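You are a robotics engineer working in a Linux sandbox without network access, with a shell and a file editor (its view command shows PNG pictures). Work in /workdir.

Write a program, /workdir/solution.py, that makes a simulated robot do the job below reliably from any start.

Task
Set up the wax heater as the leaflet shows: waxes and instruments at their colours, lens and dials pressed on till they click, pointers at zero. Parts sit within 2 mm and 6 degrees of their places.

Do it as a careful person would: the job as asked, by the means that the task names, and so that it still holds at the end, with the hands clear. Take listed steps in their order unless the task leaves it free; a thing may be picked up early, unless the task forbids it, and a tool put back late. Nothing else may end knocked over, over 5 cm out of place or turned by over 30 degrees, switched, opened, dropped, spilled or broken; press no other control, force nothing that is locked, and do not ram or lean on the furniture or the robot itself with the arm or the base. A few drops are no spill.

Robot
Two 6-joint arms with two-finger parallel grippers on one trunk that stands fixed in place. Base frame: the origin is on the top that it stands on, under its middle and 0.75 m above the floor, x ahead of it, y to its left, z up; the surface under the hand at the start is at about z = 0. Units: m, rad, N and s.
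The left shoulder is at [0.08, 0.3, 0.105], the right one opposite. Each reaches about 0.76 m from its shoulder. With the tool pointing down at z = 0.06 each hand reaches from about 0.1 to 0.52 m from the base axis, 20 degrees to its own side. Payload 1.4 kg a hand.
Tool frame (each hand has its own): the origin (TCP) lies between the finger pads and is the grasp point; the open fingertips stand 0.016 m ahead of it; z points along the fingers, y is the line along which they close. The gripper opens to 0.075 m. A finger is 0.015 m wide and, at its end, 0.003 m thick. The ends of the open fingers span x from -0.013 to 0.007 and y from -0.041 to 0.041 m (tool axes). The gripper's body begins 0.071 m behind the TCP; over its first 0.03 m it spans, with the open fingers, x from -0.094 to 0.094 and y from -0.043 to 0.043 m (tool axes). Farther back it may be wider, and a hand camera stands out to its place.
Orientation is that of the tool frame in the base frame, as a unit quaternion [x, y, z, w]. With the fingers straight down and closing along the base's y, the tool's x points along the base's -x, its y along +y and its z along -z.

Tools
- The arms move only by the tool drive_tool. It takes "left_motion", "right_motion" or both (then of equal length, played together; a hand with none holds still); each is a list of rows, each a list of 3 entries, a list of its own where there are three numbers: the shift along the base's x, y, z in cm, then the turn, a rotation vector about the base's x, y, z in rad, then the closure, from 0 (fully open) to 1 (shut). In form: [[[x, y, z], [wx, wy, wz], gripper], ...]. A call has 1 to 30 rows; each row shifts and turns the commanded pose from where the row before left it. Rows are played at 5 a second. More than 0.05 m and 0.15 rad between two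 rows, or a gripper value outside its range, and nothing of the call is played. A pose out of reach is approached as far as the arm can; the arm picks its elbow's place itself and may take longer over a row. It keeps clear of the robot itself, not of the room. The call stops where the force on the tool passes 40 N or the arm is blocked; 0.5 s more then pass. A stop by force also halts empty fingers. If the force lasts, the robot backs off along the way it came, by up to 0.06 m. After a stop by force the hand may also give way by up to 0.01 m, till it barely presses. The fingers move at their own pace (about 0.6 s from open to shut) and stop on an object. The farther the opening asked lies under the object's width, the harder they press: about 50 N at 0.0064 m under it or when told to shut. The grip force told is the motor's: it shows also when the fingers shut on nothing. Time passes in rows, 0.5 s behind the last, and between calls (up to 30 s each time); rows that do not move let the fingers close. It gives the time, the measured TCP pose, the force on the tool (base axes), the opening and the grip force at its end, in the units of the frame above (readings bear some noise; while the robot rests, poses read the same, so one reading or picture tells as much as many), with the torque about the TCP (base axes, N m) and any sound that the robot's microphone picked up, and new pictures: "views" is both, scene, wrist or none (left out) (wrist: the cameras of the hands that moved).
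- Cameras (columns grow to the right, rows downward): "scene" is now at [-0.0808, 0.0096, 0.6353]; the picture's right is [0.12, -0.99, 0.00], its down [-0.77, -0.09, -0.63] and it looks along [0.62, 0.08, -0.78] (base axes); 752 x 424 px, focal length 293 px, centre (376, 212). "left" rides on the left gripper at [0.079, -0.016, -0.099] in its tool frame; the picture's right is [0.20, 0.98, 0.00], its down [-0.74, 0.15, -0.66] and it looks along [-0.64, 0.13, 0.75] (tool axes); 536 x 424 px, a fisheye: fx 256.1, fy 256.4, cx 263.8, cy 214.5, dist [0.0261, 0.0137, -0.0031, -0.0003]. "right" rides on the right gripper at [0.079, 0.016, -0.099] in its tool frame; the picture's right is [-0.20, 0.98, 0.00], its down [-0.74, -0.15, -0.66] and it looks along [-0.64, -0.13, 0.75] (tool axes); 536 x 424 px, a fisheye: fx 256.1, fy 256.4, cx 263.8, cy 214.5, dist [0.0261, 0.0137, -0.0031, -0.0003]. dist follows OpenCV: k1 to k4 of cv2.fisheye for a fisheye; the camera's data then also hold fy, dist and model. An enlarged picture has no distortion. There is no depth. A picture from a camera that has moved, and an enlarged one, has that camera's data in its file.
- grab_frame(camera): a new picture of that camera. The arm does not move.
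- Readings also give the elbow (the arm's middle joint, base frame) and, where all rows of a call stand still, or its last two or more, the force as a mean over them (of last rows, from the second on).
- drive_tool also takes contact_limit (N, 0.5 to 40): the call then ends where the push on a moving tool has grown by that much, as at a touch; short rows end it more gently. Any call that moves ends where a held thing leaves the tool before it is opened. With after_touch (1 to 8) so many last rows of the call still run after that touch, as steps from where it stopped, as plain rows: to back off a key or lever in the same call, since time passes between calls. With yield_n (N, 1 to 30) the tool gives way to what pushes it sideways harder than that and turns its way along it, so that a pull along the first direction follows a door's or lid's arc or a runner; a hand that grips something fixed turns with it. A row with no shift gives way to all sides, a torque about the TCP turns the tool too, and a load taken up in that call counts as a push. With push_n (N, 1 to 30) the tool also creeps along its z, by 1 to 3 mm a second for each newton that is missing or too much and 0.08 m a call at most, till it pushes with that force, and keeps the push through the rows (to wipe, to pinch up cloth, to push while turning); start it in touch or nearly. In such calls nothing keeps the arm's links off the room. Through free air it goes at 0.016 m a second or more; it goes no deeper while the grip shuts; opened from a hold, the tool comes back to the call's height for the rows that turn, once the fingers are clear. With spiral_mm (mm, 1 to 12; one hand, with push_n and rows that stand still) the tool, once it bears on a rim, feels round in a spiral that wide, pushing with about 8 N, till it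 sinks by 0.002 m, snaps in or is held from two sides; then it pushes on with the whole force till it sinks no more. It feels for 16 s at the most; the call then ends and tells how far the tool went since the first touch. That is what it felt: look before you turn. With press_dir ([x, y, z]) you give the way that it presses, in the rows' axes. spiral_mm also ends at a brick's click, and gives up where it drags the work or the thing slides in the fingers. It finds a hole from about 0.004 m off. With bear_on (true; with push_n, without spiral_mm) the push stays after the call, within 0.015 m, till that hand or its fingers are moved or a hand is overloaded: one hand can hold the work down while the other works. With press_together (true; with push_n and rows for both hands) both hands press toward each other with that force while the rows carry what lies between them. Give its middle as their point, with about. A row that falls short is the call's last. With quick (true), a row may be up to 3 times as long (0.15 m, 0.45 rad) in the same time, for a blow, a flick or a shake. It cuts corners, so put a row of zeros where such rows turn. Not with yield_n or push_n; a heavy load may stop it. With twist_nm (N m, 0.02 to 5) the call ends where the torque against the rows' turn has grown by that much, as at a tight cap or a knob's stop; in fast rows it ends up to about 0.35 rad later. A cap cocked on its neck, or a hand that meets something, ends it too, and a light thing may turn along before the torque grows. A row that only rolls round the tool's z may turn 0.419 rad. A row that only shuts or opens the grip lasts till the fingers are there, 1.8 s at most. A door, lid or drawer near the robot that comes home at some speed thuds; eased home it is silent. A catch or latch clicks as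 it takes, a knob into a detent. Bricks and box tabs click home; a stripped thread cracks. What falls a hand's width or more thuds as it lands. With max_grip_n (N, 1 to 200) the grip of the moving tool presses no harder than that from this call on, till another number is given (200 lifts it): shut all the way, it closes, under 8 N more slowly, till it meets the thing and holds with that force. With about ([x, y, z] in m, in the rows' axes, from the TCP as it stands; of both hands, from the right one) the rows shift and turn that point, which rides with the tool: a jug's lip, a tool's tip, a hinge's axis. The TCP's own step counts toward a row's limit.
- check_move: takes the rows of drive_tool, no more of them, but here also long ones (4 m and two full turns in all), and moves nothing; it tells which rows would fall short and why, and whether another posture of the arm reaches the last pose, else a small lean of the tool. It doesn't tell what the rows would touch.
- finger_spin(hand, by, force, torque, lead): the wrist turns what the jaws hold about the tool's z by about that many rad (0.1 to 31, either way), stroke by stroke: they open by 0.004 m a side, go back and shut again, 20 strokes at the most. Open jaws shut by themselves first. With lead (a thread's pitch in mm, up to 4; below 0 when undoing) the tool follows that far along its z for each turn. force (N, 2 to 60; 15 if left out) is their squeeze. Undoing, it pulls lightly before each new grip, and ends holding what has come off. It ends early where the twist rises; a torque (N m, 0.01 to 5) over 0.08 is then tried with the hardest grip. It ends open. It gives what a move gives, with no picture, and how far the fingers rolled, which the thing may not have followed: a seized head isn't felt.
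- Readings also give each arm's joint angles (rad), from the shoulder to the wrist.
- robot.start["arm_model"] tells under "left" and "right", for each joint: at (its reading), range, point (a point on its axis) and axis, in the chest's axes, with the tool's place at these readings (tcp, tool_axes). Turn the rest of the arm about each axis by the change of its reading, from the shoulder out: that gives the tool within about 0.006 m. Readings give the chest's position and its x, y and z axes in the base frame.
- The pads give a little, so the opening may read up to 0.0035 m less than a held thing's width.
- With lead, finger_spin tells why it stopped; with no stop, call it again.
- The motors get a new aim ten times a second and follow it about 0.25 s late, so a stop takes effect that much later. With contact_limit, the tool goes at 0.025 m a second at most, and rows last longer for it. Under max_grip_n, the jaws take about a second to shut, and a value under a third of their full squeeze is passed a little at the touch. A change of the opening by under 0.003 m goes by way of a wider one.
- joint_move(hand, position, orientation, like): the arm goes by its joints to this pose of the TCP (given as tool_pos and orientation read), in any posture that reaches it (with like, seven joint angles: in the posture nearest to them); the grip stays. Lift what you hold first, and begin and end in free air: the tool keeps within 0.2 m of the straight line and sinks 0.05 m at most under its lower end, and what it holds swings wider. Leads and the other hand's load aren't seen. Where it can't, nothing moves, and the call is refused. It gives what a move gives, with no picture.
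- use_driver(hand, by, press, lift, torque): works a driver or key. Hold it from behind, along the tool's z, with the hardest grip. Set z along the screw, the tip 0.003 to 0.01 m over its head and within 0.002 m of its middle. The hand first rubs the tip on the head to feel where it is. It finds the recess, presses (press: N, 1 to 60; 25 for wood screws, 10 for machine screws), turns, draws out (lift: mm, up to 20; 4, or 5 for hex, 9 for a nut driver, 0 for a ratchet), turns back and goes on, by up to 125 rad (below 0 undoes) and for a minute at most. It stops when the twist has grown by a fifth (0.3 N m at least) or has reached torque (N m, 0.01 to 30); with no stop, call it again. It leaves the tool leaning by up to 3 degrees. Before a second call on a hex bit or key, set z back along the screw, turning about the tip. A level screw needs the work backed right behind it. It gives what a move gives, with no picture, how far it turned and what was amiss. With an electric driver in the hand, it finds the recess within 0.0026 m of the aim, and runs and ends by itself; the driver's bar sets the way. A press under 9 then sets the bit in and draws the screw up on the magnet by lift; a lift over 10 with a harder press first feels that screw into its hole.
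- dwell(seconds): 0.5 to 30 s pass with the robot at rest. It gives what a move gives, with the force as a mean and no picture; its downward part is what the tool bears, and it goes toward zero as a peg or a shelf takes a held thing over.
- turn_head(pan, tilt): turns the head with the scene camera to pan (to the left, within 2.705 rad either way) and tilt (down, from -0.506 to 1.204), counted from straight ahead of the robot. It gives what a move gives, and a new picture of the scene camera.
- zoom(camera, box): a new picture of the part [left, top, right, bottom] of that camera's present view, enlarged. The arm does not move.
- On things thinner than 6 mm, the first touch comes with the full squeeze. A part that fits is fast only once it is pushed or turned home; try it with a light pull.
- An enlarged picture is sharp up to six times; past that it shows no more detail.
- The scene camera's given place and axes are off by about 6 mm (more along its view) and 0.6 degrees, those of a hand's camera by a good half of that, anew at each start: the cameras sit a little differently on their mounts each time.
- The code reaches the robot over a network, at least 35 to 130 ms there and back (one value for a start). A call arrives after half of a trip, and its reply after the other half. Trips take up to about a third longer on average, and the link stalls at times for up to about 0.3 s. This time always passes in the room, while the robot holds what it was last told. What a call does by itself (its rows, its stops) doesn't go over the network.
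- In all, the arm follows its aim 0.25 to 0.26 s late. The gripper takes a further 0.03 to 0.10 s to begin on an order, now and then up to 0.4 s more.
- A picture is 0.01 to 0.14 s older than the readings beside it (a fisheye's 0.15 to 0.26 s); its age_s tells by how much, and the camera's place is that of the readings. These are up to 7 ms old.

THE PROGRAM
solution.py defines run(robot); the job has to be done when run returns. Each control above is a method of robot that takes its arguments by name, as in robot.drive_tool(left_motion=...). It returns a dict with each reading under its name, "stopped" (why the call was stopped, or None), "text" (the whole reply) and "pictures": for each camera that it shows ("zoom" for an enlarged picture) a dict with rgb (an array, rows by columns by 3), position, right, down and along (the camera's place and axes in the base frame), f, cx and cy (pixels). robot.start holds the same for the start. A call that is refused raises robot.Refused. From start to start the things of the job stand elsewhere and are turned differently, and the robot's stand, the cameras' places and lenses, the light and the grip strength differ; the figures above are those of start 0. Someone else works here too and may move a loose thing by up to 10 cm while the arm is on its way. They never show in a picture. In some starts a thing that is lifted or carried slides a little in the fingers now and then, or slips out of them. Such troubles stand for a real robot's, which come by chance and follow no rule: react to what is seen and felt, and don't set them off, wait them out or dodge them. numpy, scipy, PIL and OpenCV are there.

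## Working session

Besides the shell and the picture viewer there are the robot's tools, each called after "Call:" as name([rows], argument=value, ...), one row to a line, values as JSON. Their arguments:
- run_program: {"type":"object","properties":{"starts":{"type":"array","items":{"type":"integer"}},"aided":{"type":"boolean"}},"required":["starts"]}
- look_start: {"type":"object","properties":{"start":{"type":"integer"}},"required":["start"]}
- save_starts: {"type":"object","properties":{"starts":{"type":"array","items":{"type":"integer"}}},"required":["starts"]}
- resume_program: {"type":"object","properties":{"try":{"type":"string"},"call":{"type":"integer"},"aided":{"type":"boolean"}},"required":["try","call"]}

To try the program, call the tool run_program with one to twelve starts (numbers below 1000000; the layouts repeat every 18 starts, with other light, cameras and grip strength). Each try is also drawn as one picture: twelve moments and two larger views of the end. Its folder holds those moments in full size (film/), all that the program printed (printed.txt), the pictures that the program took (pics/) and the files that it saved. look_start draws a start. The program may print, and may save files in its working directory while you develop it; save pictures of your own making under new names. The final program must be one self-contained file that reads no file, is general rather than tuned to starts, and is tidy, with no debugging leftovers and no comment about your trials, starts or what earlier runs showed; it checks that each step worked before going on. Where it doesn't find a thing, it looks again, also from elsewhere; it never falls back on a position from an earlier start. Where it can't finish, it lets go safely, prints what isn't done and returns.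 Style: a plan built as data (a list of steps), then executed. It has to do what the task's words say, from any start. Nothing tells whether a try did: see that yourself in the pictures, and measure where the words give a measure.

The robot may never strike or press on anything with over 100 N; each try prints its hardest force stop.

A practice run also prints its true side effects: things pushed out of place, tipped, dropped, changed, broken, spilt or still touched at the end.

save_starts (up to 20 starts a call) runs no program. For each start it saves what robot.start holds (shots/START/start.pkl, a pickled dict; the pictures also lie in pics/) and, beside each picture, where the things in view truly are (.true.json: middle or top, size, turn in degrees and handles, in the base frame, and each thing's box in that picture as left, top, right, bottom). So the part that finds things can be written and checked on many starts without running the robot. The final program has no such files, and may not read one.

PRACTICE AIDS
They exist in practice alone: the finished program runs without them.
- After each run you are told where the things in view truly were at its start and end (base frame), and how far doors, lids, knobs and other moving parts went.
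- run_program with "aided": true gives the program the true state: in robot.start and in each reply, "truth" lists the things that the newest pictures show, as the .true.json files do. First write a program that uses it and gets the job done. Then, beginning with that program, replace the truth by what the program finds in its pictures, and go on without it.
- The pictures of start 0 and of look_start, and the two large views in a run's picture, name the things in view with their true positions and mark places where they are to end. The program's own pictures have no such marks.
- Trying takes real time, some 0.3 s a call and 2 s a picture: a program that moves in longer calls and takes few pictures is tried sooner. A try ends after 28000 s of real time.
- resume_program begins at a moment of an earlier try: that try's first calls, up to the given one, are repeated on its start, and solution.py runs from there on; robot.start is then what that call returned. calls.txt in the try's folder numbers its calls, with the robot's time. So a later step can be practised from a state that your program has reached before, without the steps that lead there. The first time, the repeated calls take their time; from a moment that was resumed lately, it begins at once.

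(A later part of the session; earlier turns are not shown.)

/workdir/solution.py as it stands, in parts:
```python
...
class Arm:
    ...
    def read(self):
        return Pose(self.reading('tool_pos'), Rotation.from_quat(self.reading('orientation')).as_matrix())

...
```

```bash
        points = np.array([(x, y, 0.01) for x in np.arange(-0.02, 0.66, 0.02) for y in np.arange(-0.8, 0.8, 0.02)])
        screens = BASES + [heater_body(room.heater)] + room.fitted(room.heater)
        is_open = np.min([s.distance(points) for s in BASES + room.sides + room.leaflet], 0) > 0.01
        points = points[is_open & (np.min([np.linalg.norm(points - foot(hand), axis=1) for hand in SIDE], 0) < 0.64)]
        on_deck = heater_body(room.heater).distance(points) < 0
        need = 0.1 + np.any([s.hides(points, room.eye.p, 0.012) for s in screens + BASE_PLATES], 0) * ~on_deck
        if self.loss is not None:
            need += 2 * np.exp(-np.linalg.norm((points - self.loss)[:, :2], axis=1) / 0.08)
        points[on_deck, 2] += DECK
        apart = np.linalg.norm(points[:, None] - points, axis=2)
        for _ in range(20):
            wanted = {kind: n for kind, n in room.missing().items() if n > 0}
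            if not wanted.keys() & set(kinds) or not need.any():
                return
            i = ((apart < 0.09) @ need * (0.5 + (need > 0))).argmax()
            need[apart[i] < 0.03] = 0
            try:
                arm = self.look_at(points[i])
            except Trouble:
                need[apart[i] < 0.09] = 0
                continue
            view = arm.picture(points[i], 0.14)
            known = [s for part in room.loose for s in part.solids()]
            found = find_loose(view, room, wanted, known, 0.002, points[i, :2], (0.16, 0.16), self.loss is not None)
            room.loose += [part for part in found if part.score > SURE]
            need[(apart[i] < 0.13) & view.shows(points, view.project(points)) & ~np.any([s.hides(points, view.p) for s in screens], 0)] = 0
            say('sweep', points[i] * 1000, ' '.join('%s:%.2f(%.0f,%.0f,%.1f)' % (p.kind.name[:4], p.score, *p.middle[:2] * 1000, p.pose.up[2]) for p in found))

    def see_heater(self, arm, point, reach=0.01, is_datum=False):
        """The heater's pose as this arm's camera finds it, with the picture."""
        room = self.room
        view = arm.picture(point, 0.13 if is_datum else 0.1)
        for solid in self.held.part.kind.solids(view.tool @ self.held.hold) if self.held else ():
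            view.paint(view.mask, solid.corners(), 3)
        fit = refind_heater(view, room, reach)
        if fit.score < 0.55:
            wide = refind_heater(view, room, 0.11)
            fit = wide if wide.score > fit.score + 0.1 else fit
        say('  heater', fit.score, fit.seen, fit.pose.minus(room.heater) * 1000)
        keep('fit', arm.hand, -1, fit.pose, Pose(view.p, view.R), fit.score)
        if fit.score < 0.4 or fit.pose.up[2] < 0.98:
            raise Trouble('the heater is not where it was')
        if is_datum:
            return arm.learn(fit, room.heater, spread(0.0002, 0.001), True), view
        heater = arm.learn(fit, flat(fit.pose), spread((1, 1, 0.0003), (0.002, 0.002, 1)))
        room.heater = flat(heater)
        return heater, view

    def calibrate(self, arm):
        """Looks at the heater from the stations that tell most of how the arm truly stands."""
        deck, known = self.room.heater @ (Z * DECK), np.eye(6) / 0.05 ** 2
        tools, costs = viewpoints(arm, deck, self.room, 150)
        gains = [J.T @ spread(0.001, 0.004) @ J / (1 + 0.3 * (cost - costs[0])) ** 2
                 for q, cost in zip(arm.solve(tools), costs) for J in [jacobian(arm.hand, q, deck)]]
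        for _ in range(5):
            i = np.argmax([np.linalg.slogdet(known + gain)[1] for gain in gains]) if arm.sightings else 0
            gain, gains[i] = gains[i], 0 * gains[i]
            try:
                self.travel(arm, arm.solve(tools[i]))
                heater, view = self.see_heater(arm, deck, 0.02 if arm.sightings else 0.06, True)
            except Trouble:
                tools, gains = tools[1:], gains[1:]
                continue
            known += gain
            cream = heater @ np.array([(x, y, DECK) for x in (-0.09, -0.05, 0.09) for y in (-0.064, -0.044, 0.04)])
            arm.cast = np.median(chroma_of(sample(view.blurred(2), view.project(cream)[None])[0]), 0) - CREAM_CHROMA
        say('calibrated', arm.hand, arm.zero * 1000, arm.datum * 1000, arm.cast)

    def locate(self, arm, part):
        """Finds the part anew in the hand's camera; tells how far it is from where it was thought to be."""
        kind, room, before = part.kind, self.room, part.pose
        view = arm.picture(part.middle, 0.03 + kind.radius)
        screens = [heater_body(room.heater)] * int(part.middle[2] < DECK) + BASES + room.fitted(room.heater)
        screens += [s for other in room.loose if other is not part for s in other.solids()]
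        fit = fit_resting(view, kind, [before], 0.025, room, screens, 0.003)
        if fit.score < 0.8 or kind in PLUGS + [LENS]:
            point = fit.pose @ kind.middle if fit.score > 0.4 else part.middle
            others = [find_at(view, kind, point, room, screens, upright, 0.003) for upright in (True, False)]
            fit = max([fit] + [f for f in others if f.score > fit.score + 0.02], key=lambda f: f.score)
        say('  locate', kind.name, fit.score, (fit.pose @ kind.middle - part.middle) * 1000, fit.pose.up[2], fit.is_level)
        keep('locate', arm.hand, list(STOCK).index(kind), fit.pose, Pose(view.p, view.R), fit.score)
        if fit.score < 0.5:
            room.loose.remove(part)
            room.ghosts.append(part)
            self.loss = part.middle
            raise Trouble(f'no {kind.name} where it was seen')
        middle = fit.pose @ kind.middle
        part.pose, part.score = fit.pose, fit.score
        if fit.is_level:
            across = 0.004 if part.is_surveyed and np.linalg.norm(middle - before @ kind.middle) < 0.015 else 1
            known = kind.resting(before @ kind.middle if across < 1 else middle, kind.settled(fit.pose.R), room.level(middle))
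            pose = arm.learn(fit, known, spread((across, across, 0.001), (0.02, 0.02, 1)))
            part.pose = kind.resting(pose @ kind.middle, kind.settled(pose.R), (pose @ kind.hull)[:, 2].min())
        part.is_surveyed = False
        keep('located', arm.hand, list(STOCK).index(kind), part.pose)
        return np.linalg.norm(part.middle - before @ kind.middle) + 0.04 * np.linalg.norm(part.pose.minus(before)[3:])

    def see_hold(self):
        """Finds how the part sits in the hand."""
        move = self.held
        arm, kind = move.arm, move.part.kind
        if not self.holds():
            raise Trouble(f'the {kind.name} is not in the hand')
        view = arm.picture(arm.tool() @ move.hold @ kind.middle, 0.008 + kind.radius)
        fit = fit_hold(view, kind, move.hold)
        hold = view.tool.inv @ fit.pose
        say('  hold', fit.score, hold.minus(move.hold) * 1000, arm.reading('grip_width') * 1000)
        keep('hold', arm.hand, list(STOCK).index(kind), hold, Pose(view.p, view.R), view.tool, fit.score, move.hold)
        if fit.score > 0.4:
            move.hold = hold

    def is_seated(self, arm, step, heater):
        """Whether the hand's camera shows the step's part at its seat."""
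        kind, seat = step.kind, heater @ step.seat
        view = arm.picture(seat @ kind.middle, 0.012 + kind.radius)
        if kind in PLUGS:
            top = seat @ np.vstack([circle(Z * kind.height, r, 16, 0)[:, :3] for r in (0.003, 0.007, 0.01)])
            rim = seat.inv @ (top + (view.p - top) * (0.01 / (view.p - top)[:, 2:]))
            top = top[(np.hypot(rim[:, 0], rim[:, 1]) < 0.014) & view.shows(top, view.project(top))]
            share = has_colour(chroma_of(sample(view.blurred(2), view.project(top)[None])[0]) - view.cast, kind.colour, 0.6).mean() if len(top) else 1
            say('  seated', step.name, len(top), share)
            return share > 0.4
        screens = [heater_body(heater.moved(-Z * 0.0005))] + [s for s in self.room.fitted(heater, step) if s.distance(seat @ kind.middle) > 0.02]
        fit = fit_part(view, kind, [seat], 0.002, spread(0.002, 0.05), screens)
        off = (seat.inv @ fit.pose).minus(Pose(Z * 0))
        say('  seated', step.name, fit.score, fit.seen, off * 1000)
        keep('inspect', arm.hand, list(STOCK).index(kind), seat, Pose(view.p, view.R), fit.pose)
        return fit.score > 0.4
E
cat > src/job.py <<'E'


# ---------------------------------------------------------------- the job
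class Step:
    """One part to its seat, in the heater's axes. entry: how far above the seat it first meets anything;
    drop: how far above the seat it is let go; click: whether it is pressed home."""

    def __init__(self, name, kind, seat, entry, drop=0.0, click=False):
        self.name, self.kind, self.seat, self.entry, self.drop, self.click = name, kind, Pose(seat), entry, drop, click


def make_plan():
    floor = DECK - WELL_DEPTH
    wells = list(zip(WAXES, WELL_X, PLUGS))
    return ([Step(f'pot in the {c} well', POT, (x, WELL_Y, floor), WELL_DEPTH) for c, x, _ in wells]
            + [Step(f'{c} wax in its pot', plug, (x, WELL_Y, floor + 0.002), 0.036, drop=0.02) for c, x, plug in wells]
            + [Step(f'lid on the {c} wax', LID, (x, WELL_Y, floor + 0.032), 0.006) for c, x, _ in wells]
            + [Step('lens on the lamp', LENS, STUB, 0.006, click=True)]
            + [Step(f'{side} dial at zero', DIAL, shaft, 0.009, click=True) for side, shaft in zip(('left', 'right'), SHAFTS)]
            + [Step('stand in its frame', STAND, (0, FRAME_Y, DECK), 0.005)]
            + [Step(f'{k.colour} instrument in its ring', k, (x, FRAME_Y, DECK + 0.006), 0.024) for k, x in zip(INSTRUMENTS, RING_X)])


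NUDGES = np.array([(0, 0, 0), (0, 0, 0), (1.5, 0, 0), (-1.5, 0, 0), (0, 1.5, 0), (0, -1.5, 0)]) / 1000


class Job(Watcher):
    def choose(self, step, parts):
        """The easiest move that brings one of these parts toward the step's seat."""
        seat = self.room.heater @ step.seat
        parts = sorted(parts, key=lambda p: np.linalg.norm(p.middle - seat.p) + (p.score < SURE))
        best = None
        for may_relay in (False, True):
            for part in parts:
                if best is None or best.cost > (8 if may_relay else 5):
                    move = plan_move(self.arms, self.room, part, seat, step.drop, may_relay, self.allows)
                    best = move if move and (best is None or move.cost < best.cost) else best
        if best is None:
            raise Trouble('no way to reach it')
        say(' move', best.arm.hand, best.cost, 'last' if best.is_last else 'relay', best.part.pose.p * 1000,
            [int(np.degrees(np.arccos(min(1, -(T @ best.hold.inv).up[2])))) for T in (best.part.pose, best.goal)])
        return best

    def pick(self, step):
        room, kind = self.room, step.kind
        if not any(p.kind is kind for p in room.loose):
            self.survey()
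            self.sweep([kind])
        move = self.choose(step, [p for p in room.loose if p.kind is kind])
        part = move.part
        for _ in range(5):
            arm = move.arm
            self.hover(arm, part.pose @ move.hold.inv, rise_of(kind))
            if arm.reading('grip_width') < move.width + 0.025 or arm.reading('grip_width') > move.width + 0.035:
                self.open_to(arm, move.width + 0.03)
            shift = self.locate(arm, part)
            tool = part.pose @ move.hold.inv
            if shift > 0.012 or np.isinf(efforts(arm, stack([tool]), move.width, room.solids(part), give=0.001)[0]) or not self.allows(arm, tool):
                move = self.choose(step, [part])
            elif shift < 0.006:
                break
        else:
            raise Trouble(f'the {kind.name} does not stay in place')
        ways = stack([raised(tool, h) for h in (0, 0.015, 0.03)])
        room_left = {gap: clearance(ways, hand_balls(arm.hand, move.width + 2 * gap), room.solids(part)).min() for gap in (0.015, 0.009, GAP)}
        gap = next(g for g, left in room_left.items() if left > min(0.005, room_left[GAP] - 0.0003))
        if gap < 0.015:
            self.open_to(arm, move.width + 2 * gap)
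        self.check(arm.follow(self.line(arm, raised(tool, rise_of(kind) - 0.015))))
        self.settle(arm, tool)
        move.hold = arm.tool().inv @ part.pose
        move.hold.p[1] -= (move.hold @ kind.middle - tool.inv @ part.middle)[1]
        self.open_to(arm, 0)
        room.loose.remove(part)
        self.held = move
        say('  gripped', arm.reading('grip_width') * 1000, arm.reading('grip_force'))
        if not self.holds():
            raise Trouble(f'the {kind.name} is not in the hand')
        self.check(self.withdraw(arm))
        self.see_hold()

    def aim(self, poses, slack=0.0):
        """Makes that one of these poses the held part's goal which is easiest to reach; tells whether there is one."""
        move = self.held
        tools = stack(poses) @ move.hold.inv
        cost = efforts(move.arm, tools, move.width, self.room.solids(), slack, 0.0015)
        cost += 3 * np.linalg.norm((tools.R - (move.goal @ move.hold.inv).R) / 2, axis=(1, 2))
        cost += 20 * np.linalg.norm(stack(poses).p - move.goal.p, axis=1)
        if np.isfinite(cost.min()):
            move.goal = poses[cost.argmin()]
        return np.isfinite(cost.min())

    def aim_at_seat(self, step, heater):
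        seat, move = heater @ step.seat, self.held
        if step.kind in PLUGS and move.goal.up[2] < 0:
            seat = seat @ Pose(Z * step.kind.height, rot(X * np.pi))
        if step.kind in (DIAL, STAND):
            return self.aim([seat])
        now = heading_of(seat.R.T @ move.goal.R)
        return self.aim([seat @ Pose(Z * 0, rot(Z * (now + a))) for a in np.arange(48) * np.pi / 24], step.drop and step.entry - 0.01)

    def let_go(self):
        move, self.held = self.held, None
        move.arm.follow([move.arm.motors()], pace=0.01)
        self.open_to(move.arm, move.width + 0.008)
        self.withdraw(move.arm, rise_of(move.part.kind))

    def set_down(self):
        """Sets the held part down on the table: at its goal if that is one, else wherever there is room."""
        move, room = self.held, self.room
        arm, kind = move.arm, move.part.kind
        if move.is_last or not self.aim([move.goal], 0.002):
            now = arm.tool() @ move.hold
            axes = [rot(Z * a) @ kind.settled(now.R) for a in np.arange(12) * np.pi / 6]
            if not self.aim([kind.resting(spot, R, room.level(spot)) for spot in free_spots(room, move.part, now.p * [1, 1, 0]) for R in axes], 0.002):
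                raise Trouble('no room to set it down')
        self.hover(arm, move.goal @ move.hold.inv, 0.03)
        self.see_hold()
        self.check(arm.follow(self.line(arm, (move.goal @ move.hold.inv).moved(-Z * 0.004)), pace=0.012))
        middle = arm.tool() @ move.hold @ kind.middle
        self.let_go()
        room.loose.append(Part(kind, kind.resting(middle, kind.settled(move.goal.R), room.level(middle))))

    def insert(self, step):
        """Lowers the held part from just above its entry; tells whether it went home."""
        move = self.held
        arm = move.arm

        def height():
            say('  down', (arm.tool() @ move.hold).minus(move.goal) * 1000, arm.reading('wrist_force'), re.findall('sound.*', self.link.heard))
            return (arm.tool() @ move.hold).minus(move.goal)[2]

        self.shift(arm, -Z * (height() - step.entry + 0.009))
        if height() > step.entry - 0.0025:
            return False
        if step.entry > 0.01:
            self.shift(arm, -Z * (height() - (step.drop or -0.003)))
        if step.click:
            self.open_to(arm, 0, PRESS_GRIP_FORCE)
            home = arm.solve(arm.tool().moved(-Z * height()))
            for force in (6, 10, 15, 20, 26, 32):
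                self.check(arm.follow([arm.pushing(home, move.goal.p, -Z * force)], pace=0.008))
                height()
                if 'click' in self.link.heard:
                    return True
            return False
        return height() < (step.entry - 0.007 if step.drop else 0.003)

    def put(self, step):
        """Brings the held part to the step's seat; tells whether it got there."""
        move, room = self.held, self.room
        arm, heater = move.arm, room.heater
        if not self.aim_at_seat(step, heater):
            return False
        self.hover(arm, (move.goal @ move.hold.inv).moved(Z * step.entry), 0.03)
        for attempt, nudge in enumerate(NUDGES):
            for lift, tolerance in ((0.008, 0.002), (0.003, 0.0007))[attempt > 0:]:
                self.see_hold()
                heater, _ = self.see_heater(arm, move.goal.p * [1, 1, 0] + Z * DECK)
                if not self.aim_at_seat(step, heater):
                    return False
                tool = move.goal @ move.hold.inv
                keep('aim', arm.hand, list(STOCK).index(step.kind), heater, arm.tool() @ move.hold)
                if np.linalg.norm(tool.minus(arm.tool()) * [1, 1, 0, 0.05, 0.05, 0.05]) > 0.015:
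                    self.hover(arm, tool.moved(Z * step.entry), 0.03)
                    raise Trouble('the seat is elsewhere')
                self.settle(arm, tool.moved(Z * (step.entry + lift) + flat(tool).R @ nudge), tolerance)
            if self.insert(step):
                self.let_go()
                room.done.append(step)
                self.is_seated(arm, step, self.see_heater(arm, move.goal.p * [1, 1, 0] + Z * DECK)[0])
                return True
            self.check(arm.follow([arm.motors()] + self.line(arm, tool.moved(Z * (step.entry + 0.008))), pace=0.01))
        return False

    def recover(self):
        """Brings the hand into free air; a part that is not held as it should be counts as lost."""
        arm = self.busy
        if arm is None:
            return
        if self.held and not self.holds():
            self.loss, self.held = arm.tool().p, None
            self.open_to(arm, arm.reading('grip_width') + 0.02)
        if clearance(stack([arm.tool()]), hand_balls(arm.hand, 0.04), self.room.solids())[0] < 0.025:
            self.withdraw(arm)

    def do(self, step):
        for _ in range(8):
            try:
                if self.held and self.held.part.kind is not step.kind:
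                    self.set_down()
                if not self.held:
                    self.pick(step)
                if self.held.is_last and self.put(step):
                    return True
                self.set_down()
            except Trouble as trouble:
                say('TROUBLE', trouble)
                self.recover()
        return False


def run(robot):
    job = Job(robot)
    job.start_up()
    for step in make_plan():
        say('STEP', step.name, job.link.last['clock'])
        if not job.do(step):
            say('NOT DONE', step.name)
    job.park()
E
python3 - <<'E'
from ed import *
sub('parts','''        self.is_round =''','''        self.radius = np.linalg.norm(self.hull - self.middle, axis=1).max()
        self.is_round =''')
sub('plan','''    radius = np.linalg.norm(part.kind.hull - part.kind.middle, axis=1).max()
''','''    radius = part.kind.radius
''')
sub('arm','''        self.place(view)
        view.mask = view.blank()''','''        self.place(view)
        view.mask, view.cast = view.blank(), self.cast''')
E
sed -i 's/space arm plan/space arm plan motion sight job/' lib.py; cat > mk.sh <<'E'
cd /workdir; [ $# = 0 ] && set plan motion sight job
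cat $(for f in kin cam fit turned shapes parts survey space arm "$@" dev; do echo src/$f.py; done) > solution.py
E
cat t_survey.py; cat t_plan.py
```

```text
from lib import *
import json,time
NAMES={'pot':'steel wax pot','lid':'clear pot lid','stand':'instrument stand'}
def wire(im,v,s,col):
    c=s.corners(); c=c[(c-v.p)@v.R[:,2]>0.02]
    if len(c)>2: cv2.polylines(im,[cv2.convexHull(np.clip(v.project(c),-2e4,2e4).round().astype(np.int32))],True,col,1)
def one(d,n):
    t0=time.time()
    v,log=pano(d); r=[r for a,k,r in log if a=='turn_head'][0]
    arms=[b for h in SIDE for b in bones(h,np.delete(r[h+'_joint angles'],2))]
    room=Room(); g=Pose(v.p,v.R); chart=chart_room(v,room,arms); t1=time.time()
    T=json.load(open(f'shots/{n%18}/pics/000_scene.true.json'))['things']
    parts=find_parts(chart,STOCK,room,[heater_body(room.heater)],0.001); t2=time.time()
    np.set_printoptions(legacy='1.25',precision=1);print(n,'heater',(room.heater.p-T[0]['centre'])[:2]*1000,'sides',[(round(s.pose.p[1]-np.sign(s.pose.p[1])*.5,3),round(heading_of(s.pose.R),3)) for s in room.sides],'t %.1f %.1f'%(t1-t0,t2-t1),'missing',[(k.name,k.colour,m-sum(p.kind is k for p in parts)) for k,m in STOCK.items() if m>sum(p.kind is k for p in parts)])
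    im=v.rgb[:,:,::-1].copy(); out=[]
    for s in room.mats+room.fixed+BASES+BASE_PLATES+arms: wire(im,v,s,(255,128,0))
    for s in room.sides:
        a=s.pose@[[0,-np.sign(s.pose.p[1])*.5,0],[.7,-np.sign(s.pose.p[1])*.5,0]]; cv2.polylines(im,[v.project(a).astype(np.int32)],False,(255,128,0),2)
    for p in parts:
        for s in p.solids(): wire(im,v,s,(0,255,0))
        cv2.putText(im,'%s %.2f'%(p.kind.name,p.score),tuple(v.project(p.middle).astype(int)+[22,0]),0,0.6,(0,0,255),2)
        c=[t for t in T if p.kind.name in t['name'].split()[-1] and (p.kind.name not in('plug','instrument') or p.kind.colour in t['name'])]
        tilt=np.degrees(np.arccos(np.clip(p.pose.up[2],-1,1)))
        t=min(c,key=lambda t:np.linalg.norm(p.middle-t['centre'])) if c else None
        e=np.linalg.norm((p.middle-t['centre'])[:2])*1000 if t else -1
        if e>3 or p.score<0.65 or t and abs(tilt-t['tilt'])>8: out.append('%s s%.2f e%.0f tilt %.0f/%s'%(p.kind.name,p.score,e,tilt,t and t['tilt']))
    print('   ',out)
    cv2.imwrite(f'/tmp/s{n}.png',cv2.resize(im,None,fx=0.7,fy=0.7,interpolation=cv2.INTER_AREA))
if __name__=='__main__':
    for a in sys.argv[1:]: one(a,int(a.split('start')[-1]))
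from lib import *
import time,pickle
class FakeArm:
    def __init__(s,h): s.hand=h; s.zero=np.zeros(6)
    solve=Arm.solve
def room_of(n):
    f=f'/tmp/room{n}.pkl'; ks=list(STOCK)
    v,log=pano(n); r=[r for a,k,r in log if a=='turn_head'][0]
    room=Room(); chart=chart_room(v,room,[b for h in SIDE for b in bones(h,np.delete(r[h+'_joint angles'],2))])
    if not os.path.exists(f): pickle.dump([(ks.index(p.kind),p.pose.p,p.pose.R,p.score) for p in find_parts(chart,STOCK,room,[heater_body(room.heater)],0.001)],open(f,'wb'))
    room.loose=[Part(ks[k],Pose(p,R),s) for k,p,R,s in pickle.load(open(f,'rb')) if s>0.55]
    return room
SEATS=[(POT,(x,WELL_Y,.024),0) for x in WELL_X]+[(k,(x,WELL_Y,.026),.02) for k,x in zip(PLUGS,WELL_X)]+[(LID,(x,WELL_Y,.057),0) for x in WELL_X]+[(LENS,STUB,0)]+[(DIAL,p,0) for p in SHAFTS]+[(STAND,(0,FRAME_Y,DECK),0)]+[(k,(x,FRAME_Y,.05),0) for k,x in zip(INSTRUMENTS,RING_X)]
lean=lambda T:int(np.degrees(np.arccos(-T.up[2])))
if __name__=='__main__':
  arms=[FakeArm(h) for h in SIDE]
  for n in sys.argv[1:]:
    room=room_of(int(n)); out=[]; t0=time.time()
    for kind,p,slack in SEATS:
        seat=room.heater@Pose(p); c=[q for q in room.loose if q.kind is kind]
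        if not c: continue
        part=c[0]; o=kind.name[:4]
        for hop in range(5):
            m=plan_move(arms,room,part,seat,slack,False)
            if m is None or m.cost>8: m=plan_move(arms,room,part,seat,slack,True)
            if m is None: o+=' NONE'+str(part.pose.p.round(2)); break
            o+=' %s%.0f(%d,%d)'%(m.arm.hand[0],m.cost,lean(part.pose@m.hold.inv),lean(m.goal@m.hold.inv))
            if m.is_last: break
            part.pose=kind.resting(m.goal@kind.middle,kind.settled(m.goal.R),room.level(m.goal.p))
        part.pose=seat; room.loose.remove(part); room.placed.append(part); out.append(o)
    print(n,'%.0fs'%(time.time()-t0),'; '.join(out),flush=True)
```

```bash
cd /workdir && cat mk.sh && wc -l src/*.py
```

```text
cd /workdir; [ $# = 0 ] && set plan motion sight job
cat $(for f in kin cam fit turned shapes parts survey space arm "$@" dev; do echo src/$f.py; done) > solution.py
   183 src/arm.py
    91 src/cam.py
    39 src/dev.py
    31 src/e1.py
    57 src/e2.py
    79 src/e3.py
    45 src/e4.py
    23 src/e5.py
    20 src/e6.py
    27 src/e7.py
    34 src/eh.py
   155 src/fit.py
    51 src/heater.py
   210 src/job.py
   156 src/kin.py
   107 src/motion.py
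    80 src/parts.py
   224 src/plan.py
   123 src/shapes.py
   215 src/sight.py
    84 src/space.py
   288 src/survey.py
    63 src/turned.py
  2385 total
```

```bash
cd /workdir && sh mk.sh && python3 -c "import ast;ast.parse(open('solution.py').read())" && cat src/job.py src/motion.py
```

```text
# ---------------------------------------------------------------- the job
class Step:
    """One part to its seat, in the heater's axes. entry: how far above the seat it first meets anything;
    drop: how far above the seat it is let go; click: whether it is pressed home."""

    def __init__(self, name, kind, seat, entry, drop=0.0, click=False):
        self.name, self.kind, self.seat, self.entry, self.drop, self.click = name, kind, Pose(seat), entry, drop, click


def make_plan():
    floor = DECK - WELL_DEPTH
    wells = list(zip(WAXES, WELL_X, PLUGS))
    return ([Step(f'pot in the {c} well', POT, (x, WELL_Y, floor), WELL_DEPTH) for c, x, _ in wells]
            + [Step(f'{c} wax in its pot', plug, (x, WELL_Y, floor + 0.002), 0.036, drop=0.02) for c, x, plug in wells]
            + [Step(f'lid on the {c} wax', LID, (x, WELL_Y, floor + 0.032), 0.006) for c, x, _ in wells]
            + [Step('lens on the lamp', LENS, STUB, 0.006, click=True)]
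            + [Step(f'{side} dial at zero', DIAL, shaft, 0.009, click=True) for side, shaft in zip(('left', 'right'), SHAFTS)]
            + [Step('stand in its frame', STAND, (0, FRAME_Y, DECK), 0.005)]
            + [Step(f'{k.colour} instrument in its ring', k, (x, FRAME_Y, DECK + 0.006), 0.024) for k, x in zip(INSTRUMENTS, RING_X)])


NUDGES = np.array([(0, 0, 0), (0, 0, 0), (1.5, 0, 0), (-1.5, 0, 0), (0, 1.5, 0), (0, -1.5, 0)]) / 1000


class Job(Watcher):
    def choose(self, step, parts):
        """The easiest move that brings one of these parts toward the step's seat."""
        seat = self.room.heater @ step.seat
        parts = sorted(parts, key=lambda p: np.linalg.norm(p.middle - seat.p) + (p.score < SURE))
        best = None
        for may_relay in (False, True):
            for part in parts:
                if best is None or best.cost > (8 if may_relay else 5):
                    move = plan_move(self.arms, self.room, part, seat, step.drop, may_relay, self.allows)
                    best = move if move and (best is None or move.cost < best.cost) else best
        if best is None:
            raise Trouble('no way to reach it')
        say(' move', best.arm.hand, best.cost, 'last' if best.is_last else 'relay', best.part.pose.p * 1000,
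            [int(np.degrees(np.arccos(min(1, -(T @ best.hold.inv).up[2])))) for T in (best.part.pose, best.goal)])
        return best

    def pick(self, step):
        room, kind = self.room, step.kind
        if not any(p.kind is kind for p in room.loose):
            self.survey()
            self.sweep([kind])
        move = self.choose(step, [p for p in room.loose if p.kind is kind])
        part = move.part
        for _ in range(5):
            arm = move.arm
            self.hover(arm, part.pose @ move.hold.inv, rise_of(kind))
            if arm.reading('grip_width') < move.width + 0.025 or arm.reading('grip_width') > move.width + 0.035:
                self.open_to(arm, move.width + 0.03)
            shift = self.locate(arm, part)
            tool = part.pose @ move.hold.inv
            if shift > 0.012 or np.isinf(efforts(arm, stack([tool]), move.width, room.solids(part), give=0.001)[0]) or not self.allows(arm, tool):
                move = self.choose(step, [part])
            elif shift < 0.006:
                break
        else:
            raise Trouble(f'the {kind.name} does not stay in place')
        ways = stack([raised(tool, h) for h in (0, 0.015, 0.03)])
        room_left = {gap: clearance(ways, hand_balls(arm.hand, move.width + 2 * gap), room.solids(part)).min() for gap in (0.015, 0.009, GAP)}
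        gap = next(g for g, left in room_left.items() if left > min(0.005, room_left[GAP] - 0.0003))
        if gap < 0.015:
            self.open_to(arm, move.width + 2 * gap)
        self.check(arm.follow(self.line(arm, raised(tool, rise_of(kind) - 0.015))))
        self.settle(arm, tool)
        move.hold = arm.tool().inv @ part.pose
        move.hold.p[1] -= (move.hold @ kind.middle - tool.inv @ part.middle)[1]
        self.open_to(arm, 0)
        room.loose.remove(part)
        self.held = move
        say('  gripped', arm.reading('grip_width') * 1000, arm.reading('grip_force'))
        if not self.holds():
            raise Trouble(f'the {kind.name} is not in the hand')
        self.check(self.withdraw(arm))
        self.see_hold()

    def aim(self, poses, slack=0.0):
        """Makes that one of these poses the held part's goal which is easiest to reach; tells whether there is one."""
        move = self.held
        tools = stack(poses) @ move.hold.inv
        cost = efforts(move.arm, tools, move.width, self.room.solids(), slack, 0.0015)
        cost += 3 * np.linalg.norm((tools.R - (move.goal @ move.hold.inv).R) / 2, axis=(1, 2))
        cost += 20 * np.linalg.norm(stack(poses).p - move.goal.p, axis=1)
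        if np.isfinite(cost.min()):
            move.goal = poses[cost.argmin()]
        return np.isfinite(cost.min())

    def aim_at_seat(self, step, heater):
        seat, move = heater @ step.seat, self.held
        if step.kind in PLUGS and move.goal.up[2] < 0:
            seat = seat @ Pose(Z * step.kind.height, rot(X * np.pi))
        if step.kind in (DIAL, STAND):
            return self.aim([seat])
        now = heading_of(seat.R.T @ move.goal.R)
        return self.aim([seat @ Pose(Z * 0, rot(Z * (now + a))) for a in np.arange(48) * np.pi / 24], step.drop and step.entry - 0.01)

    def let_go(self):
        move, self.held = self.held, None
        move.arm.follow([move.arm.motors()], pace=0.01)
        self.open_to(move.arm, move.width + 0.008)
        self.withdraw(move.arm, rise_of(move.part.kind))

    def set_down(self):
        """Sets the held part down on the table: at its goal if that is one, else wherever there is room."""
        move, room = self.held, self.room
        arm, kind = move.arm, move.part.kind
        if move.is_last or not self.aim([move.goal], 0.002):
            now = arm.tool() @ move.hold
            axes = [rot(Z * a) @ kind.settled(now.R) for a in np.arange(12) * np.pi / 6]
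            if not self.aim([kind.resting(spot, R, room.level(spot)) for spot in free_spots(room, move.part, now.p * [1, 1, 0]) for R in axes], 0.002):
                raise Trouble('no room to set it down')
        self.hover(arm, move.goal @ move.hold.inv, 0.03)
        self.see_hold()
        self.check(arm.follow(self.line(arm, (move.goal @ move.hold.inv).moved(-Z * 0.004)), pace=0.012))
        middle = arm.tool() @ move.hold @ kind.middle
        self.let_go()
        room.loose.append(Part(kind, kind.resting(middle, kind.settled(move.goal.R), room.level(middle))))

    def insert(self, step):
        """Lowers the held part from just above its entry; tells whether it went home."""
        move = self.held
        arm = move.arm

        def height():
            say('  down', (arm.tool() @ move.hold).minus(move.goal) * 1000, arm.reading('wrist_force'), re.findall('sound.*', self.link.heard))
            return (arm.tool() @ move.hold).minus(move.goal)[2]

        self.shift(arm, -Z * (height() - step.entry + 0.009))
        if height() > step.entry - 0.0025:
            return False
        if step.entry > 0.01:
            self.shift(arm, -Z * (height() - (step.drop or -0.003)))
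        if step.click:
            self.open_to(arm, 0, PRESS_GRIP_FORCE)
            home = arm.solve(arm.tool().moved(-Z * height()))
            for force in (6, 10, 15, 20, 26, 32):
                self.check(arm.follow([arm.pushing(home, move.goal.p, -Z * force)], pace=0.008))
                height()
                if 'click' in self.link.heard:
                    return True
            return False
        return height() < (step.entry - 0.007 if step.drop else 0.003)

    def put(self, step):
        """Brings the held part to the step's seat; tells whether it got there."""
        move, room = self.held, self.room
        arm, heater = move.arm, room.heater
        if not self.aim_at_seat(step, heater):
            return False
        self.hover(arm, (move.goal @ move.hold.inv).moved(Z * step.entry), 0.03)
        for attempt, nudge in enumerate(NUDGES):
            for lift, tolerance in ((0.008, 0.002), (0.003, 0.0007))[attempt > 0:]:
                self.see_hold()
                heater, _ = self.see_heater(arm, move.goal.p * [1, 1, 0] + Z * DECK)
                if not self.aim_at_seat(step, heater):
                    return False
                tool = move.goal @ move.hold.inv
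                keep('aim', arm.hand, list(STOCK).index(step.kind), heater, arm.tool() @ move.hold)
                if np.linalg.norm(tool.minus(arm.tool()) * [1, 1, 0, 0.05, 0.05, 0.05]) > 0.015:
                    self.hover(arm, tool.moved(Z * step.entry), 0.03)
                    raise Trouble('the seat is elsewhere')
                self.settle(arm, tool.moved(Z * (step.entry + lift) + flat(tool).R @ nudge), tolerance)
            if self.insert(step):
                self.let_go()
                room.done.append(step)
                self.is_seated(arm, step, self.see_heater(arm, move.goal.p * [1, 1, 0] + Z * DECK)[0])
                return True
            self.check(arm.follow([arm.motors()] + self.line(arm, tool.moved(Z * (step.entry + 0.008))), pace=0.01))
        return False

    def recover(self):
        """Brings the hand into free air; a part that is not held as it should be counts as lost."""
        arm = self.busy
        if arm is None:
            return
        if self.held and not self.holds():
            self.loss, self.held = arm.tool().p, None
            self.open_to(arm, arm.reading('grip_width') + 0.02)
        if clearance(stack([arm.tool()]), hand_balls(arm.hand, 0.04), self.room.solids())[0] < 0.025:
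            self.withdraw(arm)

    def do(self, step):
        for _ in range(8):
            try:
                if self.held and self.held.part.kind is not step.kind:
                    self.set_down()
                if not self.held:
                    self.pick(step)
                if self.held.is_last and self.put(step):
                    return True
                self.set_down()
            except Trouble as trouble:
                say('TROUBLE', trouble)
                self.recover()
        return False


def run(robot):
    job = Job(robot)
    job.start_up()
    for step in make_plan():
        say('STEP', step.name, job.link.last['clock'])
        if not job.do(step):
            say('NOT DONE', step.name)
    job.park()


# ---------------------------------------------------------------- moving
class Trouble(Exception):
    """Something went otherwise than planned."""


SHAKE = np.outer([20, -17, 14, -11, 9, -7, 5, 0], [1, 1, -1, 1, 1, 1]) / 1000
GRIP_FORCE, PRESS_GRIP_FORCE = 22, 50


class Mover:
    """Moves one arm at a time; the other waits, drawn back. held: the move whose part is in the hand."""

    def __init__(self, robot):
        self.link = Link(robot)
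        self.arms = [Arm(self.link, hand) for hand in SIDE]
        self.room = Room()
        self.busy, self.held = None, None

    @staticmethod
    def parked(arm):
        return ik(arm.hand, polar(arm.hand, 0.2, 0, 0.5, np.pi / 2))

    @staticmethod
    def check(stopped):
        if stopped:
            raise Trouble(stopped)

    def use(self, arm):
        if self.busy not in (None, arm):
            self.park()
        self.busy = arm

    def travel(self, arm, goal):
        """Takes the arm through free air to these motor angles."""
        self.use(arm)
        balls = hand_balls(arm.hand, arm.reading('grip_width'))
        if self.held:
            balls = np.vstack([balls, np.pad(self.held.hold @ self.held.part.kind.hull[::3], ((0, 0), (0, 1)))])
        self.check(arm.follow(route(arm, goal, balls, self.room.solids())))

    def hover(self, arm, tool, height):
        """Takes the tool to that height above a pose, or as near to it as the arm reaches."""
        goals = arm.solve(stack([raised(tool, height * share) for share in (1, 0.8, 0.6)]))
        if joint_margin(goals).max() < 0:
            raise Trouble('out of reach')
        self.travel(arm, goals[np.argmax(joint_margin(goals) >= 0)])

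    def park(self):
        if self.busy:
            self.travel(self.busy, self.parked(self.busy))
        self.busy = None

    def allows(self, arm, tool):
        """Whether the robot lets the arm come down on a tool pose so near to itself."""
        ways = stack([raised(tool, h) for h in (RISE, 0.02, -0.002)])
        if clearance(ways, hand_balls(arm.hand, 0.05), BASES + [POST], 0.06, False).min() >= 0.06:
            return True
        self.use(arm)
        return arm.reaches(ways)

    @staticmethod
    def line(arm, tool):
        """Motor angles along the straight way from the present command to a tool pose."""
        start = arm.tool(arm.command)
        d = tool.minus(start)
        n = 1 + int(np.linalg.norm(d[:3]) / 0.02)
        path = arm.solve(stack([start.moved(d[:3] * k / n, d[3:] * k / n) for k in range(1, n + 1)]))
        if joint_margin(path).min() < -0.03:
            raise Trouble('out of reach')
        return list(path)

    def shift(self, arm, way, pace=0.008):
        self.check(arm.follow(self.line(arm, arm.tool(arm.command).moved(way)), pace))

    def settle(self, arm, tool, tolerance=0.001):
        """Goes straight to a tool pose. A fading shake at the end lets the joints slip through their friction."""
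        path, trim = self.line(arm, tool), np.zeros(6)
        for _ in range(4):
            self.check(arm.follow(path[:-1] + list(path[-1] + trim + SHAKE), pace=0.02))
            miss = tool.minus(arm.tool())[:3]
            say('  settle', miss * 1000)
            if np.linalg.norm(miss * [1, 1, 0.5]) < 0.004 or arm.rests < 3:
                arm.rest()
            if np.linalg.norm(miss * [1, 1, 0.6]) < tolerance:
                return
            path, trim = path[-1:], trim + np.clip(0.5 * (path[-1] - arm.motors()), -0.005, 0.005) * (arm.rests > 3)
        if np.linalg.norm(miss) > 0.005:
            raise Trouble('the hand is held up')

    @staticmethod
    def open_to(arm, opening, force=GRIP_FORCE):
        arm.closure = float(np.clip(1 - opening / OPENING, 0, 1))
        arm.follow([arm.motors(arm.command)], max_grip_n=force)

    def withdraw(self, arm, height=RISE):
        """Lifts the hand straight up, as far as it can."""
        for share in (1, 0.8, 0.6, 0.3):
            goal = raised(arm.tool(), height * share)
            if joint_margin(arm.solve(goal)) > 0 and joint_margin(arm.solve(arm.tool(arm.command))) > -0.03:
                return arm.follow(self.line(arm, goal), pace=0.015)
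        return arm.follow([arm.motors() - [0, 0.12, 0, 0, 0, 0]], pace=0.015)

    def holds(self):
        """Whether the fingers' opening still tells of the part."""
        return self.held is not None and -0.005 < self.held.arm.reading('grip_width') - self.held.width < 0.004
```

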